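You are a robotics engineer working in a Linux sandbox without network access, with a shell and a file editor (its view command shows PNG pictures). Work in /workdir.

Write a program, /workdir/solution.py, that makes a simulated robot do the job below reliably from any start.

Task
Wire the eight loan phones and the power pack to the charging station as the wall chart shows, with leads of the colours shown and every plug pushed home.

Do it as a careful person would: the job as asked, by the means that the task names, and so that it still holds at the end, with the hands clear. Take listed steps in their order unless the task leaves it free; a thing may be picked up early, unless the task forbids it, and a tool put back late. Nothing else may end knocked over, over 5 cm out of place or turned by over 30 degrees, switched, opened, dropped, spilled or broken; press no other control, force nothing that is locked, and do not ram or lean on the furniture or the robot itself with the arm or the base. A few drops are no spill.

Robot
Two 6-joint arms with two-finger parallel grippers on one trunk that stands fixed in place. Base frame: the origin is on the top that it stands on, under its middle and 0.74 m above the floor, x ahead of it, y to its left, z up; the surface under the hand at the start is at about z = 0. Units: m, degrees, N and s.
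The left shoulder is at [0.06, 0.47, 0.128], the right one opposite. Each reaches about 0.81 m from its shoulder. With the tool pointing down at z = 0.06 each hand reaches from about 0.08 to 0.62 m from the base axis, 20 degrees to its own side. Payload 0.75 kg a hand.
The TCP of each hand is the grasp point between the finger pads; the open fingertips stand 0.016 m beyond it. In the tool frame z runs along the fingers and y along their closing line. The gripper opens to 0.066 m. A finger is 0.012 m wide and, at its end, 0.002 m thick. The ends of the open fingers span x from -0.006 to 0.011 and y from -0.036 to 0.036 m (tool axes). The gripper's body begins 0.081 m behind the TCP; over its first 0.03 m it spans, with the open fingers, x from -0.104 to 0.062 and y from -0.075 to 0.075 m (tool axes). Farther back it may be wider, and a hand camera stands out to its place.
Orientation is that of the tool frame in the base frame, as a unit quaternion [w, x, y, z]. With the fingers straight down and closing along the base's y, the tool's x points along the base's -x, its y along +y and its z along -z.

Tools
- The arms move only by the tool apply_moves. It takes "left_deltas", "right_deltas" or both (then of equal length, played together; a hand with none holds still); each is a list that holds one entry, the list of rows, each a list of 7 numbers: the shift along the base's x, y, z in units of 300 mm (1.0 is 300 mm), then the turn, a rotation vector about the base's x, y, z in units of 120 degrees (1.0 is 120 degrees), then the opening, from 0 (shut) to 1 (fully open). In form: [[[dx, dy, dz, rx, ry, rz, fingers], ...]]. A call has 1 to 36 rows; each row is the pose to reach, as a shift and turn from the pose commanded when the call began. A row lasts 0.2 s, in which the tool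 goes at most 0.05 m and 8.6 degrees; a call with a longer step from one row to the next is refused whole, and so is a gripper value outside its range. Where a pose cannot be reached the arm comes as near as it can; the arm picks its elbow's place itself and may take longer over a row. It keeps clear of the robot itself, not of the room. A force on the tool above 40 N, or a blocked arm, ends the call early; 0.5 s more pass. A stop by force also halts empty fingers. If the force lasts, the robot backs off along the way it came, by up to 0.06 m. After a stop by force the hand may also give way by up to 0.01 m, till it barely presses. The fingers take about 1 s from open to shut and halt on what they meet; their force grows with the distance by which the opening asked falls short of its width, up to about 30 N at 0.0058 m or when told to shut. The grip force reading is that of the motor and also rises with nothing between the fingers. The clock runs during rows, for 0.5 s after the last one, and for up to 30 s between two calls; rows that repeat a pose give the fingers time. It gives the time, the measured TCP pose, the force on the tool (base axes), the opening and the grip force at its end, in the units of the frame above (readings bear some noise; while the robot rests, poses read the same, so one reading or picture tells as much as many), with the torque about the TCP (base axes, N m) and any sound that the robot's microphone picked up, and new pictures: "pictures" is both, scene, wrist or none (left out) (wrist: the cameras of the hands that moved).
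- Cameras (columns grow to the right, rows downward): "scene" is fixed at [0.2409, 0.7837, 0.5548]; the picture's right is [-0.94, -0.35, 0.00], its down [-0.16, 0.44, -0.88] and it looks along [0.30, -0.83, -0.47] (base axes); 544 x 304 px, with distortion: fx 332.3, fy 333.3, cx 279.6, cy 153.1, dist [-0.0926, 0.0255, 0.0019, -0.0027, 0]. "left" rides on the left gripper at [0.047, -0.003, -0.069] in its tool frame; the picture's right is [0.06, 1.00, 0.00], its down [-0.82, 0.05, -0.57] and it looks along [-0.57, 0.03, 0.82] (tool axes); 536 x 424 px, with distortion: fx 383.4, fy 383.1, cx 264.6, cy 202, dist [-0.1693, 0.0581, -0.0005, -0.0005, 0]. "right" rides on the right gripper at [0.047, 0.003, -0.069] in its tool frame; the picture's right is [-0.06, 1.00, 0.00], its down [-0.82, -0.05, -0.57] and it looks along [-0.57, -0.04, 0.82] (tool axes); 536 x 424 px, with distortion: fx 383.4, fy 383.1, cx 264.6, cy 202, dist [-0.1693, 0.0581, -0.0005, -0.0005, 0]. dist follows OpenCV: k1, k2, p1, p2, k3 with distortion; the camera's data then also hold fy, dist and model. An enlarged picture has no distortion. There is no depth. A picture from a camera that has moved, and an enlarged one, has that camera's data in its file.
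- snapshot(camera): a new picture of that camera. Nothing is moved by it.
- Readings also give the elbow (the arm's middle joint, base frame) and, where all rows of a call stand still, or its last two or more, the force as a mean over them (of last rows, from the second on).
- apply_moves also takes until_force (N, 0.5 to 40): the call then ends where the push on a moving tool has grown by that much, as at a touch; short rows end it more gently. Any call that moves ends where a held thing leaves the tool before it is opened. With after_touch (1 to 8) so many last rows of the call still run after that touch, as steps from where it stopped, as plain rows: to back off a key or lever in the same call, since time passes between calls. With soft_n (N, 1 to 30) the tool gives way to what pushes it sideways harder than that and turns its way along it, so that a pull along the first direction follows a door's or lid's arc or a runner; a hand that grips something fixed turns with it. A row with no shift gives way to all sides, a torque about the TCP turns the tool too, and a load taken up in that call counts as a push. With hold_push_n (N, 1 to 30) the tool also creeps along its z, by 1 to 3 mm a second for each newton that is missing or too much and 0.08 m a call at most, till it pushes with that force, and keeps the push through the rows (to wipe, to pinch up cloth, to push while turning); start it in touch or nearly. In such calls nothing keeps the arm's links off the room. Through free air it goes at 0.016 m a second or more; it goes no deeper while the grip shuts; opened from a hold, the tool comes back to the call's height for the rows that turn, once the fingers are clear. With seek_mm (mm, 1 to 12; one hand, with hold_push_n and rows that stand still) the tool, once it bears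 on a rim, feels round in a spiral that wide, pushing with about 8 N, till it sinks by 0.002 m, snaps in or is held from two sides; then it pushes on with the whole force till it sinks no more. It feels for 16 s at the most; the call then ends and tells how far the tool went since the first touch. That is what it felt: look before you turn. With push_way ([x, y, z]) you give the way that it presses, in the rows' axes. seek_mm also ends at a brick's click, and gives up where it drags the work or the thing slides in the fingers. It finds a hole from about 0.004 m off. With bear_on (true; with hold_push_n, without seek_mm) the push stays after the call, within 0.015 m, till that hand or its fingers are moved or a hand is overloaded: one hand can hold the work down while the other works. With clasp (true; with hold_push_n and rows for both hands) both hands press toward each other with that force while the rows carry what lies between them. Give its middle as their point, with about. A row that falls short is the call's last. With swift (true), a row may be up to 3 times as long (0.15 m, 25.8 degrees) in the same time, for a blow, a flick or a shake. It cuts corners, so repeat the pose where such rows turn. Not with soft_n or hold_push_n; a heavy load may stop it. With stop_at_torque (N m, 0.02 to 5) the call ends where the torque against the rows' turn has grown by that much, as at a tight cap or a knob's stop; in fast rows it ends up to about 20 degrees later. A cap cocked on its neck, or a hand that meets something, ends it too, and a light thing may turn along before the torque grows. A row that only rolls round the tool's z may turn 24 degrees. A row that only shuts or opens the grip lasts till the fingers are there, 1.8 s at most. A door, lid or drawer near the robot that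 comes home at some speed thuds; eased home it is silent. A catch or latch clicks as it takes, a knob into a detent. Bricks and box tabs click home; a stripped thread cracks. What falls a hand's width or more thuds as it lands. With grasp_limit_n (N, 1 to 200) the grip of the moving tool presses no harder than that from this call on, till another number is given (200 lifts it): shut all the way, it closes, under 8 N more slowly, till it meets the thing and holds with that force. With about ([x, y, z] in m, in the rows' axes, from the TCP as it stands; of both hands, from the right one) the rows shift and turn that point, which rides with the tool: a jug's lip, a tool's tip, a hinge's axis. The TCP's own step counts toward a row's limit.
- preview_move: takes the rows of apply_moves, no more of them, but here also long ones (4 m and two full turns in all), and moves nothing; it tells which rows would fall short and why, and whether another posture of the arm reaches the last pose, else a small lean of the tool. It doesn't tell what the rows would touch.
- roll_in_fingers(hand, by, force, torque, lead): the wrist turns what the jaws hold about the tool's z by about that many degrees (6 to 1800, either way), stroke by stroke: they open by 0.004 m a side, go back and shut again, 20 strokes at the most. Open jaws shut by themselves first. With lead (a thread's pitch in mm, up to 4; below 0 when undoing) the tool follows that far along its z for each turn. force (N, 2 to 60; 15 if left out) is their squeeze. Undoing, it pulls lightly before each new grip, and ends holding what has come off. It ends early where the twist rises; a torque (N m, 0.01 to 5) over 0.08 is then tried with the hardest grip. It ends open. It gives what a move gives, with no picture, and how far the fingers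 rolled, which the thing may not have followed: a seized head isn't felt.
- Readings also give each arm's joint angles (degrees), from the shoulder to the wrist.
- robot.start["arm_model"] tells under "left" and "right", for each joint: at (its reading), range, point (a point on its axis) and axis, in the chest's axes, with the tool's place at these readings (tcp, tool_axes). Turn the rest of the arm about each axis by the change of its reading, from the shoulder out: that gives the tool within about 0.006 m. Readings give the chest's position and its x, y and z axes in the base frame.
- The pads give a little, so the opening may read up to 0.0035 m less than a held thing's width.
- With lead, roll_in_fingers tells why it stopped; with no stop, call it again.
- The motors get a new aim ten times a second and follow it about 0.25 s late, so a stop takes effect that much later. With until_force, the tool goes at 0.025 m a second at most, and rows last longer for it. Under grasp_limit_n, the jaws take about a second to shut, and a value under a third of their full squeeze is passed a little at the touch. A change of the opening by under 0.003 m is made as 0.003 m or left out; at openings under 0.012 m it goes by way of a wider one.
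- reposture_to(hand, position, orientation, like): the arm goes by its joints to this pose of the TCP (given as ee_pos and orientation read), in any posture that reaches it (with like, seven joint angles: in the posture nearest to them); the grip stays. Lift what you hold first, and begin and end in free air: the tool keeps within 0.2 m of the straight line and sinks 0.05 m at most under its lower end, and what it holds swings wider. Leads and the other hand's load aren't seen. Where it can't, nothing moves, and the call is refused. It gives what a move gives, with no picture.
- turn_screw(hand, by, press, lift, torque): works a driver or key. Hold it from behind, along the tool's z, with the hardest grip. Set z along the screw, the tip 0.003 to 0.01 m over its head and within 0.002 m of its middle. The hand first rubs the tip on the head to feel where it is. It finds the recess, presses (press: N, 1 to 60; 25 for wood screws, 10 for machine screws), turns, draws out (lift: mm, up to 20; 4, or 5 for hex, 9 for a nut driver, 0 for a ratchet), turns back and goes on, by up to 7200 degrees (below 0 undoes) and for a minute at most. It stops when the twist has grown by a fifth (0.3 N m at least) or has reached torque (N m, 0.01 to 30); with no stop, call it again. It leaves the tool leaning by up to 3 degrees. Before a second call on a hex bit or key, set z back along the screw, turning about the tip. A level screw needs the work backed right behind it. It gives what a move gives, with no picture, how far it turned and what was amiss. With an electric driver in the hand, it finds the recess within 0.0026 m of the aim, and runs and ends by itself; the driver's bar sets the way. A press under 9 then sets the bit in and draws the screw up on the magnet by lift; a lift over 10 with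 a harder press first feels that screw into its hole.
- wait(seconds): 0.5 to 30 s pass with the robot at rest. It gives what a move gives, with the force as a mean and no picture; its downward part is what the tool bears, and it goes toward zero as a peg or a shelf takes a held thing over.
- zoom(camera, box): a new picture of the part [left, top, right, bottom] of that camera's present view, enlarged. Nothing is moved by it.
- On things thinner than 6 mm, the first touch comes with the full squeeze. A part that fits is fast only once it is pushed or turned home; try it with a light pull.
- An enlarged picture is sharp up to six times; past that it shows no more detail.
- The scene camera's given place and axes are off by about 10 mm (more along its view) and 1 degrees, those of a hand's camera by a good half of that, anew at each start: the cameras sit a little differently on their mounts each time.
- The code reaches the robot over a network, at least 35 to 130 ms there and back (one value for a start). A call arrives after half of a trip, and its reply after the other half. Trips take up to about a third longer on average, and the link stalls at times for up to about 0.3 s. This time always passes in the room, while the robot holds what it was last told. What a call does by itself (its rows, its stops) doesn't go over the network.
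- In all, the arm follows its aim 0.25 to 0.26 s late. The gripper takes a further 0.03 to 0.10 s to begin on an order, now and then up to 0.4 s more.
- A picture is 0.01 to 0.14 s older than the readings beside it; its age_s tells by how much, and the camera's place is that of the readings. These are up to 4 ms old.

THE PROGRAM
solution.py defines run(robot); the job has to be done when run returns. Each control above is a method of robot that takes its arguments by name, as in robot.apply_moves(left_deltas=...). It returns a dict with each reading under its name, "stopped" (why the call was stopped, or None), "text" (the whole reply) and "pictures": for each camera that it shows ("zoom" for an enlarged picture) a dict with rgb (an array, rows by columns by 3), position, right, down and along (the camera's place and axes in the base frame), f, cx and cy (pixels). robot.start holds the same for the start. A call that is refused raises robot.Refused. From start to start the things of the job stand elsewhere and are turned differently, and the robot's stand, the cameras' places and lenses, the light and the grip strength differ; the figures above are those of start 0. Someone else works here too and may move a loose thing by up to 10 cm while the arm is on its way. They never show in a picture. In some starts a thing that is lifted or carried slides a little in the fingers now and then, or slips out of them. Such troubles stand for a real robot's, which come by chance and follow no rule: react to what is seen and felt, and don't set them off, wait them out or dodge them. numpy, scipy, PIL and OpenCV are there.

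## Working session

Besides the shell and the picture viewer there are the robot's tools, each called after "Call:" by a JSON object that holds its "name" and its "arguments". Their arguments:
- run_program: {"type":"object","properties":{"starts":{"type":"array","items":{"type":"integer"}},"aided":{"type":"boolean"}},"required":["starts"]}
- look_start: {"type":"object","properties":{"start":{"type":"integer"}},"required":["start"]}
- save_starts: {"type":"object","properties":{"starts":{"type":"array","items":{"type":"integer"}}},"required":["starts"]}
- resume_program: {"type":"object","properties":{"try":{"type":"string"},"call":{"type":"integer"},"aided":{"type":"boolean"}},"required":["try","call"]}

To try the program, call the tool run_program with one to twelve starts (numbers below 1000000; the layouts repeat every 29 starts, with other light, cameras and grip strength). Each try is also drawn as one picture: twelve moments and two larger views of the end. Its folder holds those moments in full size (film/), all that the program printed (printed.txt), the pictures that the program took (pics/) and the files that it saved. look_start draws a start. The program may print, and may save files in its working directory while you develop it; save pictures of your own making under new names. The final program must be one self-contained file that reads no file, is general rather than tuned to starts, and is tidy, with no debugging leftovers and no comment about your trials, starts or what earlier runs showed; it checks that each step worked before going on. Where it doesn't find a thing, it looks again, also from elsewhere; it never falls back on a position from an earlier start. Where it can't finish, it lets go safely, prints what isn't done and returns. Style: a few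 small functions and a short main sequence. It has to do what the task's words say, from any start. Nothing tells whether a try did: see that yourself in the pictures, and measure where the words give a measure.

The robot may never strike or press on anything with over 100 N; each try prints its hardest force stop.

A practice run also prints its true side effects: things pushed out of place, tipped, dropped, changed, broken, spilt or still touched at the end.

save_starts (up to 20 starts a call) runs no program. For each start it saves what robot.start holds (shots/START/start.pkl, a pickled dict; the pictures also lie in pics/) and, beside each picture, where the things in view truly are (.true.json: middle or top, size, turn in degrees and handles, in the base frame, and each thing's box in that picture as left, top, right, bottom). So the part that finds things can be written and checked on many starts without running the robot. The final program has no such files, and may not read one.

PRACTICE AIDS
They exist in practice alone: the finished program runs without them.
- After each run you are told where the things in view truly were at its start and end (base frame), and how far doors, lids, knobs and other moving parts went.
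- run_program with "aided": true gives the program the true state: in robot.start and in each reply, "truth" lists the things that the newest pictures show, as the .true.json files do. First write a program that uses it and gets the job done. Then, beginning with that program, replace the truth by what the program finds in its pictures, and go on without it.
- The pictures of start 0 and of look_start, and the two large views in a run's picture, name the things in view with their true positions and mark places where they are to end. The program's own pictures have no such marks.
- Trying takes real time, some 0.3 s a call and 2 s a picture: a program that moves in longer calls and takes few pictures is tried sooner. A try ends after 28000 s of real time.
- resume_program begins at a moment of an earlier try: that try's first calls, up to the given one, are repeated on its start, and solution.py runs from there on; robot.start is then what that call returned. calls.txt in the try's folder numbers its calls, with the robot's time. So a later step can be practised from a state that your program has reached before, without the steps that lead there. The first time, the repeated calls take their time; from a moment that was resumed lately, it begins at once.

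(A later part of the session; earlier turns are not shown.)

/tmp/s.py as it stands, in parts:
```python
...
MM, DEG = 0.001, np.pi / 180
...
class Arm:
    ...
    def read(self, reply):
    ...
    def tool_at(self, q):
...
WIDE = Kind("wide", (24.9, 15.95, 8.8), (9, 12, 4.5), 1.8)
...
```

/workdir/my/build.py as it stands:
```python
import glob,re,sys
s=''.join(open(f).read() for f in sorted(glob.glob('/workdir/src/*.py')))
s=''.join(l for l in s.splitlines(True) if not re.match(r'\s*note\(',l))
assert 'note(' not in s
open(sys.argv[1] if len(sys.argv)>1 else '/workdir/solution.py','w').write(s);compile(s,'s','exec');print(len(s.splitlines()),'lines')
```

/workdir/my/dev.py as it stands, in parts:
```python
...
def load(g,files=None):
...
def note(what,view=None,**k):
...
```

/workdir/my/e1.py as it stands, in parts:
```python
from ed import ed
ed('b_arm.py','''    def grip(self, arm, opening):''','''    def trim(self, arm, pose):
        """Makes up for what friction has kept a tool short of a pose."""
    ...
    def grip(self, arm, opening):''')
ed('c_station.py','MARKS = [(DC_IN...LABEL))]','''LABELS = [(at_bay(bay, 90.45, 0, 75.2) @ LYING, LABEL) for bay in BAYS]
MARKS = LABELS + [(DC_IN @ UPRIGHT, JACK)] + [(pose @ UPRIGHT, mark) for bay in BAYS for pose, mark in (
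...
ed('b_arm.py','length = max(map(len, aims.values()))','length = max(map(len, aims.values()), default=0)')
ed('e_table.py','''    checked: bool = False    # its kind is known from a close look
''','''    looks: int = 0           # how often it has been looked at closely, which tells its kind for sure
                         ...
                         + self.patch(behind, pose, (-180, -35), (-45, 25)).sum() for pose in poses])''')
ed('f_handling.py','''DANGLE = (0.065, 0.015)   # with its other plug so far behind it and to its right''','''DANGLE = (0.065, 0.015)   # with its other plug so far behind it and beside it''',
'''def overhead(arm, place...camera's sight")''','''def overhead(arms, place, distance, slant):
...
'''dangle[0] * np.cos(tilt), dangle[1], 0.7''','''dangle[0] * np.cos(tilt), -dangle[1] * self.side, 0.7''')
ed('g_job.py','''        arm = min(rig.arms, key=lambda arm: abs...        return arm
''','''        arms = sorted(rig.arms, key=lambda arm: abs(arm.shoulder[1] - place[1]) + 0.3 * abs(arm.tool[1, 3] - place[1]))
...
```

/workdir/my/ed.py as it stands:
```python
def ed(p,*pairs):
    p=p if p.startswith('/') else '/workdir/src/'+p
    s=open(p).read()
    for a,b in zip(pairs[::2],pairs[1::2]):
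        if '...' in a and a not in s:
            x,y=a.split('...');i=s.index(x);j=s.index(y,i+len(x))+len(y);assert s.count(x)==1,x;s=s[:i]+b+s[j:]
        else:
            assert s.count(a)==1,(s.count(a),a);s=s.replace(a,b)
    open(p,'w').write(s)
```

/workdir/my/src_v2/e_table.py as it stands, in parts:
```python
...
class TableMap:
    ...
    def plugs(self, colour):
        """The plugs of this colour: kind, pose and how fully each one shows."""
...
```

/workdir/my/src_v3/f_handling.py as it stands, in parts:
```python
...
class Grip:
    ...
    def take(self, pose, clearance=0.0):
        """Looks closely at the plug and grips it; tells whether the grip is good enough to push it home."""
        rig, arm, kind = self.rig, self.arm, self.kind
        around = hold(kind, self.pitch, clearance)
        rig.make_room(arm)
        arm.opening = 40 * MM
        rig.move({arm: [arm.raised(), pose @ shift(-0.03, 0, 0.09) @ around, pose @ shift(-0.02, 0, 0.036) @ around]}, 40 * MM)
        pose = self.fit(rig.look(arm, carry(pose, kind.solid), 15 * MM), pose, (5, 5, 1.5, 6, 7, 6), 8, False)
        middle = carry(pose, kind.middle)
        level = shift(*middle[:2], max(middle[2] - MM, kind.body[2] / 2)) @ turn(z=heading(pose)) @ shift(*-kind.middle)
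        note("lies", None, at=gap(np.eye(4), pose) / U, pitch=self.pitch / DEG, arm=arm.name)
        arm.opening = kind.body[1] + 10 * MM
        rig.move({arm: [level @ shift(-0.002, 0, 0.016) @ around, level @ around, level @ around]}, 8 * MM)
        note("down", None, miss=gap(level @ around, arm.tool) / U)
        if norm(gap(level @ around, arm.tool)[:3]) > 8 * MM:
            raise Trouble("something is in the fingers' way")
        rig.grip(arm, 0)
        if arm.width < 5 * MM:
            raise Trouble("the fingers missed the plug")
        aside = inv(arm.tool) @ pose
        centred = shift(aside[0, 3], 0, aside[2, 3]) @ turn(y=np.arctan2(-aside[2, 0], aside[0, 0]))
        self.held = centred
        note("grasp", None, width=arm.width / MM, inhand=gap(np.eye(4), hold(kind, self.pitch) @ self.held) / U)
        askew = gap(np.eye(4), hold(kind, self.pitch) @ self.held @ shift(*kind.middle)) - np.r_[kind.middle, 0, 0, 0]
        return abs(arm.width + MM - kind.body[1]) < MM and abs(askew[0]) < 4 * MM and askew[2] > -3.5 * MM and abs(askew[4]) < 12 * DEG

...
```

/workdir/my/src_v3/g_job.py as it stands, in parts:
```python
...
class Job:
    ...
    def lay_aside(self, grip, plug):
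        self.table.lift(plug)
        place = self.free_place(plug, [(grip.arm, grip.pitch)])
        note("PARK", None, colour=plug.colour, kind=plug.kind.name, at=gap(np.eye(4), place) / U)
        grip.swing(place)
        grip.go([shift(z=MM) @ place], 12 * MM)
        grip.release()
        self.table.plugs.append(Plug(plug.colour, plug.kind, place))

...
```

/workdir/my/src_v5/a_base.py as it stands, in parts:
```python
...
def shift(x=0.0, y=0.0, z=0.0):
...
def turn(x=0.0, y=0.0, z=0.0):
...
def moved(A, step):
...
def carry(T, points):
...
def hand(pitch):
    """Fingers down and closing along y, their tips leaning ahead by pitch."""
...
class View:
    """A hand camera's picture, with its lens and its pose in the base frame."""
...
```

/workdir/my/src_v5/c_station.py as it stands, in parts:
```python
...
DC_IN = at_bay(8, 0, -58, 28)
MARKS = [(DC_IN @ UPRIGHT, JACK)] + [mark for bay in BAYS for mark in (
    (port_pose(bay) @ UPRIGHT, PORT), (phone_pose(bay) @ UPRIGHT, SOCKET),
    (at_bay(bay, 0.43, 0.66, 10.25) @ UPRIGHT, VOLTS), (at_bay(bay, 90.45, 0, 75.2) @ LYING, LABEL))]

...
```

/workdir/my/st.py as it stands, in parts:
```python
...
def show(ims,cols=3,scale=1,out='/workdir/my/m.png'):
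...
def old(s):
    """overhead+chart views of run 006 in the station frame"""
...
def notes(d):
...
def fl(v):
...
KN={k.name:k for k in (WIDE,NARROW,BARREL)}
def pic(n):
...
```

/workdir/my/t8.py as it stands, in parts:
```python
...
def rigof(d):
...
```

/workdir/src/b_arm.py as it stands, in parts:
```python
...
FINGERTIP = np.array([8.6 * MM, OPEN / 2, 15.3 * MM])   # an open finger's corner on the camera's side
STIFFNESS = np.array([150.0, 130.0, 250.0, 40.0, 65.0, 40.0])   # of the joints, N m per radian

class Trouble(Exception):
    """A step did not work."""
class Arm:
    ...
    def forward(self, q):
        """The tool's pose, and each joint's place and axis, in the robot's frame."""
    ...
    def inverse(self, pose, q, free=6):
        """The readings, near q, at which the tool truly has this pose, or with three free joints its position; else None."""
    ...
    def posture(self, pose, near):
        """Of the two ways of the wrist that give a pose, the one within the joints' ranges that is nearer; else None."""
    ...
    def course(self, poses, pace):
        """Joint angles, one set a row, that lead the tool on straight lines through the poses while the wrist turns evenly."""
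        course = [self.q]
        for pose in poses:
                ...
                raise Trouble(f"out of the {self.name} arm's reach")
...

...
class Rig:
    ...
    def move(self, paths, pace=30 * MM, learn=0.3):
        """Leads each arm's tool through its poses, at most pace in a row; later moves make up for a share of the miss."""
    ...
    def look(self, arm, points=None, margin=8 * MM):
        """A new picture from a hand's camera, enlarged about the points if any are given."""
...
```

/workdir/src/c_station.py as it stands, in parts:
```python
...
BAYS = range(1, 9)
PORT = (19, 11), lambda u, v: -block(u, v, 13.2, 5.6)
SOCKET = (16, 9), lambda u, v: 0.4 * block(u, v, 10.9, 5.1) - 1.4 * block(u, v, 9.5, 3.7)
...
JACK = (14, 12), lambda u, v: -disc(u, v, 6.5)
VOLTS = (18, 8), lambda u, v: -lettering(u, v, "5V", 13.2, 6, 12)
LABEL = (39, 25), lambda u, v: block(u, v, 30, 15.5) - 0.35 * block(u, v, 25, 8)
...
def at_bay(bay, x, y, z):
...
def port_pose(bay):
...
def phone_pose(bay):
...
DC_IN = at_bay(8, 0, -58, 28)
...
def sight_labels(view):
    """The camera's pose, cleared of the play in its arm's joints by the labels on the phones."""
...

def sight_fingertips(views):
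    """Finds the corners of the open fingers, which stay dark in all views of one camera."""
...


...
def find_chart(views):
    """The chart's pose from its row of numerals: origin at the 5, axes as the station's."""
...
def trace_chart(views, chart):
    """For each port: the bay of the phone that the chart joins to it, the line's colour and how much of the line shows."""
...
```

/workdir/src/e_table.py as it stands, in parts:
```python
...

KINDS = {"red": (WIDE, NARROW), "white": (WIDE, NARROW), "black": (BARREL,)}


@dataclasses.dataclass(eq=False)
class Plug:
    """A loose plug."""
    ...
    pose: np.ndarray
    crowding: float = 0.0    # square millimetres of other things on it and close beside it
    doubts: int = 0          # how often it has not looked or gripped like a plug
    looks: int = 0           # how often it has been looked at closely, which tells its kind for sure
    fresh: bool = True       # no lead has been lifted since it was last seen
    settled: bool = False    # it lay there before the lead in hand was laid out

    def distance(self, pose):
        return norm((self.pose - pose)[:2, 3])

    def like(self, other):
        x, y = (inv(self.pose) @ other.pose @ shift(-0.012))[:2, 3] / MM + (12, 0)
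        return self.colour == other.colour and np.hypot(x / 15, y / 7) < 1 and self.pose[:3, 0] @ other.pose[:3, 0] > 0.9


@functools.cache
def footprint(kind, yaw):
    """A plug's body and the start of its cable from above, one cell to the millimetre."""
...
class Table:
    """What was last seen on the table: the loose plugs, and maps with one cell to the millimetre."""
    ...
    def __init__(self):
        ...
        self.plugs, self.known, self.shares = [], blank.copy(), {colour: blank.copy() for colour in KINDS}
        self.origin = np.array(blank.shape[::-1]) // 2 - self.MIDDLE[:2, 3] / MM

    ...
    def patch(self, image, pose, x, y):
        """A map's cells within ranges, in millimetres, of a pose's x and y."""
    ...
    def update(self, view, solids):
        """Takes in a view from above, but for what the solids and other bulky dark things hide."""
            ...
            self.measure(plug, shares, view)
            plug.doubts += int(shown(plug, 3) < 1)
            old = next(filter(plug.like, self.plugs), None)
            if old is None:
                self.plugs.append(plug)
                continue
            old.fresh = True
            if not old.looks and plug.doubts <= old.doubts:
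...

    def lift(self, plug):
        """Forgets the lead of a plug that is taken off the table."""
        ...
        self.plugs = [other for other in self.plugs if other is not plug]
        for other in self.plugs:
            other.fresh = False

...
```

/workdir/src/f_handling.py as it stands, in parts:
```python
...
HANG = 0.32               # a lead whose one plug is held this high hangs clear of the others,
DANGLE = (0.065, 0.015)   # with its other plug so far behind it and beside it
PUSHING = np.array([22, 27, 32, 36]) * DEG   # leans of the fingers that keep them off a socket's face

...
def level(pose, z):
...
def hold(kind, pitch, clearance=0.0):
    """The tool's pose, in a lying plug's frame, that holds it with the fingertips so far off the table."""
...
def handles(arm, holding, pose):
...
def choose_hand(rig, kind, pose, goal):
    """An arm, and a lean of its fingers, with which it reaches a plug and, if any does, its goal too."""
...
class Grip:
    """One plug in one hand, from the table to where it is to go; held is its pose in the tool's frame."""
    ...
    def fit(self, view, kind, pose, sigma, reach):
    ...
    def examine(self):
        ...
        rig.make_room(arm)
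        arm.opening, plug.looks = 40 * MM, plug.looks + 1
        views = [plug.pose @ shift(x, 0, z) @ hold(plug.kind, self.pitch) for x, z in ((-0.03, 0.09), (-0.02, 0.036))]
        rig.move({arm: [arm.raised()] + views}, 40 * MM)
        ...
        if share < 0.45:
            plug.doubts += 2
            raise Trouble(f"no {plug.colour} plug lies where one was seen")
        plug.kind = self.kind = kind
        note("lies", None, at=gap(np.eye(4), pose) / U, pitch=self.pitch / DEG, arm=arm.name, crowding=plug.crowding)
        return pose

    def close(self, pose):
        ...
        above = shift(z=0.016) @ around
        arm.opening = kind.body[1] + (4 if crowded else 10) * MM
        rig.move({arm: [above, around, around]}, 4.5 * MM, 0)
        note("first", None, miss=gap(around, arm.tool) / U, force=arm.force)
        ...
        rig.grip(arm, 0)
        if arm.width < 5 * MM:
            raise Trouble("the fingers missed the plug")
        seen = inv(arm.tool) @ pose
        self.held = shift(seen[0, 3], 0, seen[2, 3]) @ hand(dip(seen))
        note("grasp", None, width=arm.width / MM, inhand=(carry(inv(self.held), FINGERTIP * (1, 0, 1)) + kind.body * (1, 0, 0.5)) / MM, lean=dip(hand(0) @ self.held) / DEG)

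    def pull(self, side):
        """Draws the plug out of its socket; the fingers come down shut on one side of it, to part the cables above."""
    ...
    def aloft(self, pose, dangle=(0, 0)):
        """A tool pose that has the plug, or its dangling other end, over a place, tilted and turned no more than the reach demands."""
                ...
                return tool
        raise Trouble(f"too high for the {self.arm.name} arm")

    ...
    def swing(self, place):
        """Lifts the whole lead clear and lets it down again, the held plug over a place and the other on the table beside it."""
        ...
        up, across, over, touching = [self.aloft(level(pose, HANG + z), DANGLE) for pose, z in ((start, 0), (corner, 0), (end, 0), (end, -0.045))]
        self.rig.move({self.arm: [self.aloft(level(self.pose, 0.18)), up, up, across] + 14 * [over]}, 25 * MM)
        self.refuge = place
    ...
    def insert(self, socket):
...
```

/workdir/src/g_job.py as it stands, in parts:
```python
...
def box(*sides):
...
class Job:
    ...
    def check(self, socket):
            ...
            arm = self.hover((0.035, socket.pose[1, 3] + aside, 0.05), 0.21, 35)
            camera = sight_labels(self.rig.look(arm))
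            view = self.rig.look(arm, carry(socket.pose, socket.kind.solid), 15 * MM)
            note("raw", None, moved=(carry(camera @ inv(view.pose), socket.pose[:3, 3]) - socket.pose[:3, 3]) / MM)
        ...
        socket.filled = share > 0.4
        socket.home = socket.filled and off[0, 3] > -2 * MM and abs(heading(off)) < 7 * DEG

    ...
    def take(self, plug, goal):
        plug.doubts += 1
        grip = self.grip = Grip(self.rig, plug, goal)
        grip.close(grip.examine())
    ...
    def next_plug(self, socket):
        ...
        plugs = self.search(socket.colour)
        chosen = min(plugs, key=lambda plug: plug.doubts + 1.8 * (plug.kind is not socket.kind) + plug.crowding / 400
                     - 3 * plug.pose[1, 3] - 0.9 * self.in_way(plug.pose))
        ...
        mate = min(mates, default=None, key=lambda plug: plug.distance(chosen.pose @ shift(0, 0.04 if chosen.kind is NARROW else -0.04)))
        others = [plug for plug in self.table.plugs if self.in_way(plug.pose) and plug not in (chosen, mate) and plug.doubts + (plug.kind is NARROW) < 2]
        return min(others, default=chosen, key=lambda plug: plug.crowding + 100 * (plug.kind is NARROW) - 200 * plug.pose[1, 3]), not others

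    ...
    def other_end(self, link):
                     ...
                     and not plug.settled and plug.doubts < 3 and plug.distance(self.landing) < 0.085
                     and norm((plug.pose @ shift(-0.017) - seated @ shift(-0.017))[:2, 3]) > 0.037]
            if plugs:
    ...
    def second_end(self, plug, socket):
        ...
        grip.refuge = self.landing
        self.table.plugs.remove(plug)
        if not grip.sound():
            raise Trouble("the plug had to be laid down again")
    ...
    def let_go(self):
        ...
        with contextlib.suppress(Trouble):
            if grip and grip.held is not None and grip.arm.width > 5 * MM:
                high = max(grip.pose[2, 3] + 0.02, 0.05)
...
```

View /workdir/my/m.png

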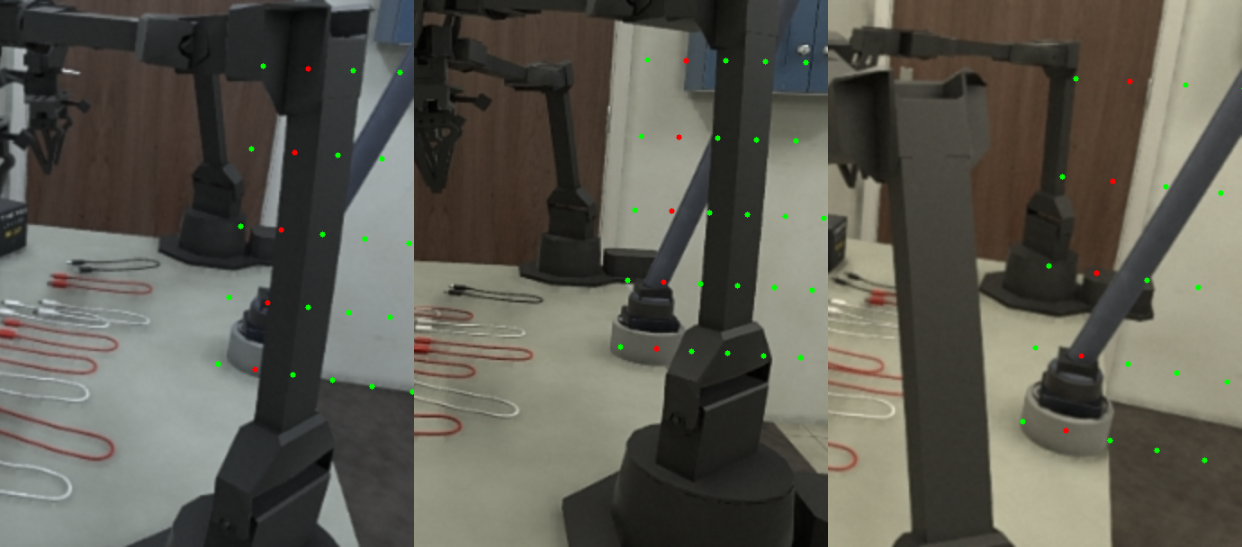

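```bash
cd /workdir/my; cat > e2.py <<'E'
from ed import ed
ed('b_arm.py','''    def reaches(self, pose):...and clear
''','''    def clear(self, q):
        """Whether the hand and the wrist keep off the robot's mast, which leans back, and off the arm's own foot."""
        T, points, _ = self.forward(q + self.offsets)
        x, y, z = np.r_[carry(T, [(0, 0, 0), (0.03, 0, -0.1), CORNERS[1]]), points[4:5]].T
        mast, foot = np.hypot(x + 0.6 * np.maximum(z - 0.09, 0), y), np.hypot(x - points[0, 0], y - points[0, 1])
        return (mast > (0.075, 0.12, 0.07, 0.16)).all() and ((foot > (0.12, 0.16, 0.12, 0)) | (z > 0.25)).all()

    def reaches(self, pose):
        """Whether the tool gets to a pose with a bent elbow and wrist, clear of the robot and the station."""
        q = self.posture(pose, self.zero)
        over = all(x < 0 or z > 0.092 for x, _, z in carry(pose, CORNERS))
        return q is not None and q[2] > 30 * DEG and abs(q[4]) > 12 * DEG and over and self.clear(q)
''',
'''STIFFNESS =''','''CORNERS = (0.075, 0, -0.06), (-0.104, 0, -0.081)        # of the hand's camera, and of its body on the other side
STIFFNESS =''',
'''through the poses while the wrist turns evenly."""''','''through the poses, or round the robot itself."""''',
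'''                straight = self.inverse...else straight)''','''                ways = (self.inverse(shift(ahead) @ moved(here, share * gap(here, pose)), even, 3) for ahead in np.arange(0, 0.2, 0.015))
                course.append(next((way for way in ways if way is not None and (low or share == 1 or self.clear(way))), even))''')
ed('c_station.py','''def sight_labels(view):...def sight_fingertips''','def sight_fingertips',
'''LABELS = [...VOLTS))]''','''MARKS = [(DC_IN @ UPRIGHT, JACK)] + [mark for bay in BAYS for mark in (
    (port_pose(bay) @ UPRIGHT, PORT), (phone_pose(bay) @ UPRIGHT, SOCKET),
    (at_bay(bay, 0.43, 0.66, 10.25) @ UPRIGHT, VOLTS), (at_bay(bay, 90.45, 0, 75.2) @ LYING, LABEL))]''',
'''    shares = {"red": (r - g)...0.55}''','''    shade = cv2.medianBlur(np.where(b < 0.7, ground[..., 2] - 1, rgb[..., 2]).astype("B"), 7)   # the ground with its shadows
    shade = cv2.morphologyEx(shade, cv2.MORPH_OPEN, cv2.getStructuringElement(cv2.MORPH_ELLIPSE, (27, 27))) + np.float32(1)
    shade = np.minimum(shade, ground[..., 2])
    shares = {"red": (r - g) / 0.7, "white": (rgb[..., 2] / shade - 1) / np.clip(1.2 * (255 / shade - 1), 0.1, white),
              "black": (0.9 - np.maximum(r, 1.3 * r - 0.3 * g)) / 0.55}''')
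ed('e_table.py','''    crowding: float = 0.0 ...was laid out
''','''    crowding: float = 0.0    # square millimetres of other things on it and close beside it
    spots: tuple = (0,)      # where to grip it, the roomiest first
    flaws: int = 0           # in how many ways it does not quite look like a plug
    tries: int = 0           # how often a hand has reached for it
    checked: bool = False    # its kind is known from a close look
    fresh: bool = True       # no lead has been lifted since it was last seen
    settled: bool = False    # it lay there before the lead in hand was laid out

    @property
    def middle(self):
        return carry(self.pose, self.kind.middle)[:2]

    @property
    def doubts(self):
        return self.flaws + self.tries
''',
'''(BARREL,)}
''','''(BARREL,)}
FRONT, NECK = 11, -17   # other spots than its rear end at which a plug can be gripped, in millimetres ahead of that
''',
'''        self.origin =''','''        self.tried = []   # the plugs that a hand has reached for in vain
        self.origin =''',
'''        scores = np.tensordot(...< 1] = 0
''','''        windows = np.lib.stride_tricks.sliding_window_view(votes, (71, 71), writeable=True)
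        while (scores := np.tensordot(windows[rows, cols], shapes, ((1, 2), (1, 2)))).max(initial=0) > 130:
            at, best = np.unravel_index(scores.argmax(), scores.shape)
            (kind, yaw), (x, y) = trials[best], ((cols[at], rows[at]) - self.origin) * MM
            yield Plug(colour, kind, shift(x, y, kind.body[2] / 2) @ turn(z=yaw) @ shift(*-kind.middle))
            windows[rows[at], cols[at]][ndimage.binary_dilation(shapes[best])] = -0.5
            way = (cols - cols[at] + 1j * (rows - rows[at])) * np.exp(-1j * yaw)
            left = (np.hypot(way.real / 28, way.imag / 11) > 1) & (scores.max(1) > 130)
            rows, cols = rows[left], cols[left]
''',
'''        plug.doubts = int(width...side - 2))))
''','''        beside = lambda x, side: sum(self.patch(taken, plug.pose, x, (way * (side + 2.5), way * (side + 9), way)).sum() for way in (1, -1))
        plug.flaws = int(width < 2 * side - 2)
        plug.crowding = beside((-26, 2), side) + self.patch(taken - own, plug.pose, (-26, 2), (2 - side, side - 2)).sum()
        if plug.crowding > 60:
            plug.spots = sorted((0, FRONT, NECK), key=lambda x: beside((x - 23, x - 9), 1 if x == NECK else side - 1) + 35 * (x != 0))
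''',
'plug.doubts += int(shown','plug.flaws += int(shown',
'''                self.plugs.append(plug)
                continue...plug.doubts
''','''                plug.tries = max((old.tries for old in self.tried if old.colour == plug.colour and norm(old.middle - plug.middle) < 9 * MM), default=0)
                self.plugs.append(plug)
            else:
                old.fresh = True
                if not old.checked and plug.flaws <= old.flaws:
                    old.kind, old.pose, old.crowding, old.spots, old.flaws = plug.kind, plug.pose, plug.crowding, plug.spots, plug.flaws
''',
'''        for other in self.plugs:
            other.fresh''','''        self.tried = [other for other in self.tried if other.distance(plug.pose) > 0.07]
        for other in self.plugs:
            other.fresh''')
ed('f_handling.py','''        arm.opening, plug.looks = 40 * MM, plug.looks + 1
''','''        arm.opening = 40 * MM
''',
'''        if share < 0.6 and (rolled...rolled
''','''        odd = [shift(z=3 * MM) @ turn(x=roll * DEG) for roll in (-40, 40, 90)] + [turn(z=yaw * DEG) for yaw in (-50, -25, 25, 50)]
        if share < 0.6 and (best := fit([plug.pose @ shift(-0.012) @ way @ shift(0.012) for way in odd]))[0] > 0.7:
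            share, kind, pose = best
''',
'plug.doubts += 2','plug.tries += 2',
'''        plug.kind = self.kind = kind
''','''        self.kind, plug.kind, plug.checked = kind, kind, True
''',
'''        """Grips the plug near...* MM)
''','''        """Grips the plug; if it lies crowded, with barely open fingers and at another spot with each try."""
        rig, arm, kind, spots = self.rig, self.arm, self.kind, self.plug.spots
        ahead, on_edge = spots[(self.plug.tries - 1) % len(spots)], abs(pose[2, 1]) > 0.87
        middle = pose @ shift(*kind.middle) @ shift(ahead * MM)
''',
'''        arm.opening = kind.body[1] + (4 if crowded else 10) * MM
''','''        arm.opening = kind.body[2 if on_edge or ahead == NECK else 1] + (4 if len(spots) > 1 else 10) * MM
''',
'''        if arm.width < 5 * MM:''','''        if arm.width < EMPTY:''',
'''@ hand(dip(seen))
''','''@ hand(dip(seen))
        if on_edge:   # so that it is laid down aslant and topples
            self.held = self.held @ turn(x=45 * DEG * arm.side) @ shift(z=-0.01)
''',
'''PUSHING =''','''EMPTY = 1.5 * MM          # fingers that close farther hold nothing
PUSHING =''',
'''        raise Trouble(f"too high for the {self.arm.name} arm")''','''        return pose @ inv(self.held)''',
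'''        corner = shift(min(start[0, 3] - end[0, 3], 0)) @ end...+ 14 * [over], 25 * MM)
''','''        lane = max(min(start[0, 3], end[0, 3]), self.arm.base[0, 3] + 0.13)   # behind the wired leads, ahead of the mast
        way = [start, start, shift(max(lane - start[0, 3], 0)) @ start, shift(lane - end[0, 3]) @ end, end]
        way = [self.aloft(level(pose, HANG), DANGLE) for pose in way]
        self.rig.move({self.arm: [self.aloft(level(self.pose, 0.18))] + way + 13 * way[-1:]}, 25 * MM)
        touching = self.aloft(level(end, HANG - 0.045), DANGLE)
''',
'''        for force, entered in (12, 0.9)...where()[1:]) > 3:
''','''        begun = where()[0]
        for force, entered in (12, 0.9), (16, max(begun + 0.6, 2.5)), (20, 3.5), (23, 3.5), (26, 3.5):
            depth = where()[0]
            if "snap" in self.rig.heard or not entered < depth < 14 or norm(where()[1:]) > 3:
''')
ed('g_job.py','''            camera = sight_labels(self.rig.look(arm))
''','','''            note("raw"...view.pose = camera
''','','off[0, 3] > -2 * MM','off[0, 3] > -1.6 * MM',
'''        plug.doubts += 1
''','''        plug.tries += 1
        self.table.tried.append(plug)
''',
'''plug.doubts + 1.8 * (plug.kind''','''plug.doubts + plug.tries + 1.8 * (plug.kind''',
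'''plug not in (chosen, mate) and plug.doubts + (plug.kind is NARROW) < 2]''','''plug not in (chosen, mate)
                  and plug.flaws + (plug.kind is NARROW) < 2 and plug.doubts < 3]''',
'''plug.crowding + 100 * (plug.kind is NARROW)''','''plug.crowding + 100 * (plug.doubts + (plug.kind is NARROW))''',
'''norm((plug.pose @ shift(-0.017) - seated @ shift(-0.017))[:2, 3]) > 0.037]''','''norm((plug.pose @ shift(-0.017) - seated @ shift(-0.017))[:2, 3]) > 0.037]''',
'''        self.table.plugs.remove(plug)
''','''        self.table.lift(plug)
''',
'grip.arm.width > 5 * MM','grip.arm.width > EMPTY')
E
python e2.py
cat > t1.py <<'E'
from st import *
import time
ims=[]
def each(d):
    f=open(f'/workdir/runs/{d}/notes.pkl','rb')
    while True:
        try: n=pickle.load(f)
        except Exception: return
        if n['view']: o=View.__new__(View);o.__dict__.update(n['view']);n['view']=o
        yield n
solids=[box((-36, 200), (-510, 306), (0, 47)), box((45, 200), (-245, 306), (0, 76))]
if __name__=='__main__':
  for d,ns in eval(sys.argv[1]):
    for n in each(d):
        if n['n']>max(ns): break
        if n['what']=='table' and n['n'] in ns:
            T=Table();t=time.time();T.update(fl(n['view']),solids);n['_plugs']=[(p.colour,p.kind.name,p.pose,p.doubts) for p in T.plugs];ims.append(pic(n))
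            print(n['n'],round(time.time()-t,1),[(p.colour[0]+p.kind.name[0],int(p.crowding),p.spots[0]) for p in T.plugs if p.crowding>60])
  show(ims,5,.55)
E
python t1.py "('035_start14',(326,328,336,357)),('035_start13',(474,589)),('035_start18',(273,455,546)),('034_start7',(39,))"
python - <<'E'
import sys;sys.path.insert(0,'/workdir/my')
from st import *
for d in sorted(glob.glob('/workdir/runs/006_*')):
    V=[fl(v) for v in old(int(d.split('start')[1]))];V=[v for v in V if v.pose[2,2]>-.4]
    c=find_chart(V);L=trace_chart(V,c);print(''.join(f'{a}{b[0]}' for a,b,_ in L),round(min(x[2] for x in L),2),end='; ')
E
```

```text
326 0.4 [('rw', 166, -17), ('rw', 179, -17)]
328 0.3 [('rw', 183, -17), ('rw', 177, -17)]
336 0.3 []
357 0.4 [('rw', 178, -17), ('rw', 194, -17)]
474 0.4 [('bb', 79, 11)]
589 0.4 [('bb', 108, -17)]
273 0.4 [('wn', 116, 0)]
455 0.4 [('wn', 156, -17), ('wn', 183, -17)]
546 0.4 [('ww', 148, -17), ('wn', 107, 11)]
39 0.4 [('rw', 132, 0), ('rn', 137, -17)]
2w3w1r5r4r7r8w6w 0.96; 2w3w1r5r4r7r8w6w 0.97; 2w3w1r5r4r7r8w6w 0.97; 2w3w1r5r4r7r8w6w 0.97; 2w3w1r5r4r7r8w6w 0.96; 2w3w1r5r4r7r8w6w 0.97; 2w3w1r5r4r7r8w6w 0.98; 2w3w1r5r4r7r8w6w 0.96; 2w3w1r5r4r7r8w6w 0.95; 2w3w1r5r4r7r8w6w 0.98; 2w3w1r5r4r7r8w6w 0.96; 2w3w1r5r4r7r8w6w 0.97; Traceback (most recent call last):
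  File "/workdir/my/e2.py", line 85, in <module>
    ed('f_handling.py','''        arm.opening, plug.looks = 40 * MM, plug.looks + 1
    ~~^^^^^^^^^^^^^^^^^^^^^^^^^^^^^^^^^^^^^^^^^^^^^^^^^^^^^^^^^^^^^^^^^^^^^^^^^^^^^
    ''','''        arm.opening = 40 * MM
    ^^^^^^^^^^^^^^^^^^^^^^^^^^^^^^^^^^^^
    ...<39 lines>...
                if "snap" in self.rig.heard or not entered < depth < 14 or norm(where()[1:]) > 3:
                ^^^^^^^^^^^^^^^^^^^^^^^^^^^^^^^^^^^^^^^^^^^^^^^^^^^^^^^^^^^^^^^^^^^^^^^^^^^^^^^^^
    ''')
    ^^^^
  File "/workdir/my/ed.py", line 6, in ed
    x,y=a.split('...');i=s.index(x);j=s.index(y,i+len(x))+len(y);assert s.count(x)==1,x;s=s[:i]+b+s[j:]
                                      ~~~~~~~^^^^^^^^^^^^
ValueError: substring not found
```

View /workdir/my/m.png

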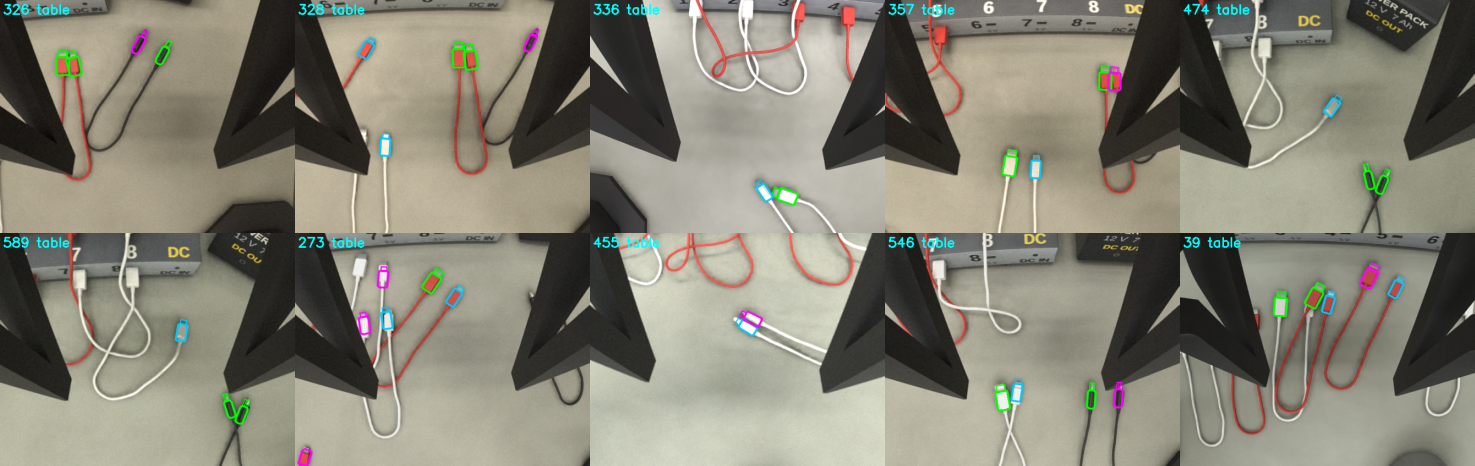

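```bash
cd /workdir/my; python - <<'E'
s=open('e2.py').read();s="from ed import ed\n"+s[s.index("ed('f_handling.py'"):].replace("+ 14 * [over], 25 * MM)","+ 14 * [over]}, 25 * MM)");exec(s)
E
python build.py /tmp/s.py
cat > t11.py <<'E'
from t8 import *
import t8,time
rng=np.random.default_rng(0)
for d in '035_start22','035_start17','035_start11','035_start13':
    rig=rigof(d);S=dict(n=0,bad=0,fall=0,unreach=0,jump=0,trouble=0,low=0);t=time.time()
    def move(paths,pace=.03,learn=0):
        for a,p in paths.items():
            c=a.course(p,pace);S['fall']+=any(not a.reaches(x) for x in p)
            b=sum(not a.clear(q) for q in c);P=np.array([a.tool_at(q)[:3,3] for q in [a.q]+c]);j=norm(np.diff(P,axis=0),axis=1).max()
            S['bad']+=b>0;S['jump']+=j>.06
            if b>2: print(' ',a.name,b,np.round(P[[0,-1]]/MM).tolist())
            a.q=c[-1]
    rig.move=move
    for k in range(25):
        A=shift(rng.uniform(-.28,-.05),rng.uniform(-.36,.36),.0044)@turn(z=rng.uniform(-.6,.4))
        B=shift(rng.choice([-.07,-.18,-.25]),np.clip(A[1,3]+rng.uniform(-.3,.25),-.4,.42),.0044)
        try: g=Grip(rig,Plug('red',WIDE,A),A)
        except Trouble: S['unreach']+=1;continue
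        h=hold(WIDE,g.pitch);g.held=inv(h)
        if not handles(g.arm,h,B): continue
        g.arm.q=g.arm.posture(A@h,g.arm.zero);S['n']+=1
        try: g.swing(B)
        except Trouble as e: S['trouble']+=1
    print(d,S,round(time.time()-t))
E
python t11.py
```

```text
1335 lines
035_start22 {'n': 8, 'bad': 0, 'fall': 0, 'unreach': 5, 'jump': np.int64(0), 'trouble': 0, 'low': 0} 3
035_start17 {'n': 9, 'bad': 0, 'fall': 0, 'unreach': 1, 'jump': np.int64(0), 'trouble': 0, 'low': 0} 2
035_start11 {'n': 11, 'bad': 0, 'fall': 0, 'unreach': 1, 'jump': np.int64(0), 'trouble': 0, 'low': 0} 3
035_start13 {'n': 17, 'bad': 0, 'fall': 0, 'unreach': 0, 'jump': np.int64(0), 'trouble': 0, 'low': 0} 4
```

```bash
cd /workdir/my; python - <<'E'
from ed import ed
ed('b_arm.py','all(x < 0 or z > 0.092 for x, _, z in','all(x < 0 or y > 0.35 or z > 0.092 for x, y, z in')
E
cat > t12.py <<'E'
from t8 import *
from t1 import each
for d in sorted(glob.glob('/workdir/runs/035*'))+['/034_start26','/034_start9']:
    d=d.split('/')[-1];rig=rigof(d);k=0
    for n in each(d):
        k+=n['what']=='table'
        if k==6: break
    o=''
    for c,kn,T,f in sorted(n['_plugs'],key=lambda p:-p[2][1,3]):
        try: a,p=choose_hand(rig,KN[kn],T,T);o+=' .' if abs(p-22*DEG)<.01 else ' %s%d'%(kn[0],p/DEG)
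        except Trouble: o+=' %s--%s'%(kn[0],np.round(T[:2,3]/MM))
    print(d[-2:],o)
E
python t12.py
```

```text
10  . . . . . . . . . . . . . . . . . .
11  . . . . . . . . . . . . . . . . . .
12  . . . . . . . . . . . . . . . . . .
13  . . . . . . . . . . . . . . . . . b-22 .
14  . . . . . . . . . . . . . . . . . .
15  . . . . . . . . . . . . . . . . . .
17  . . . . . . . . . . . . . . . . . b0
18  . . . . . . . . . . . . . . . . . .
19  . . . . . . . . . n0 . . . . . . . . . .
t2  . . . . . . . . . . . . . . . . . .
22  w0 . . . . . n11 . . . . . . . . . b-11 b--[-127. -335.]
t7  w-22 . . . . . . . . . . . . . . . .
26  . . . . . . . . . . . . . . . . . . .
t9  . . . . . . . . . . . . . . . . . .
```

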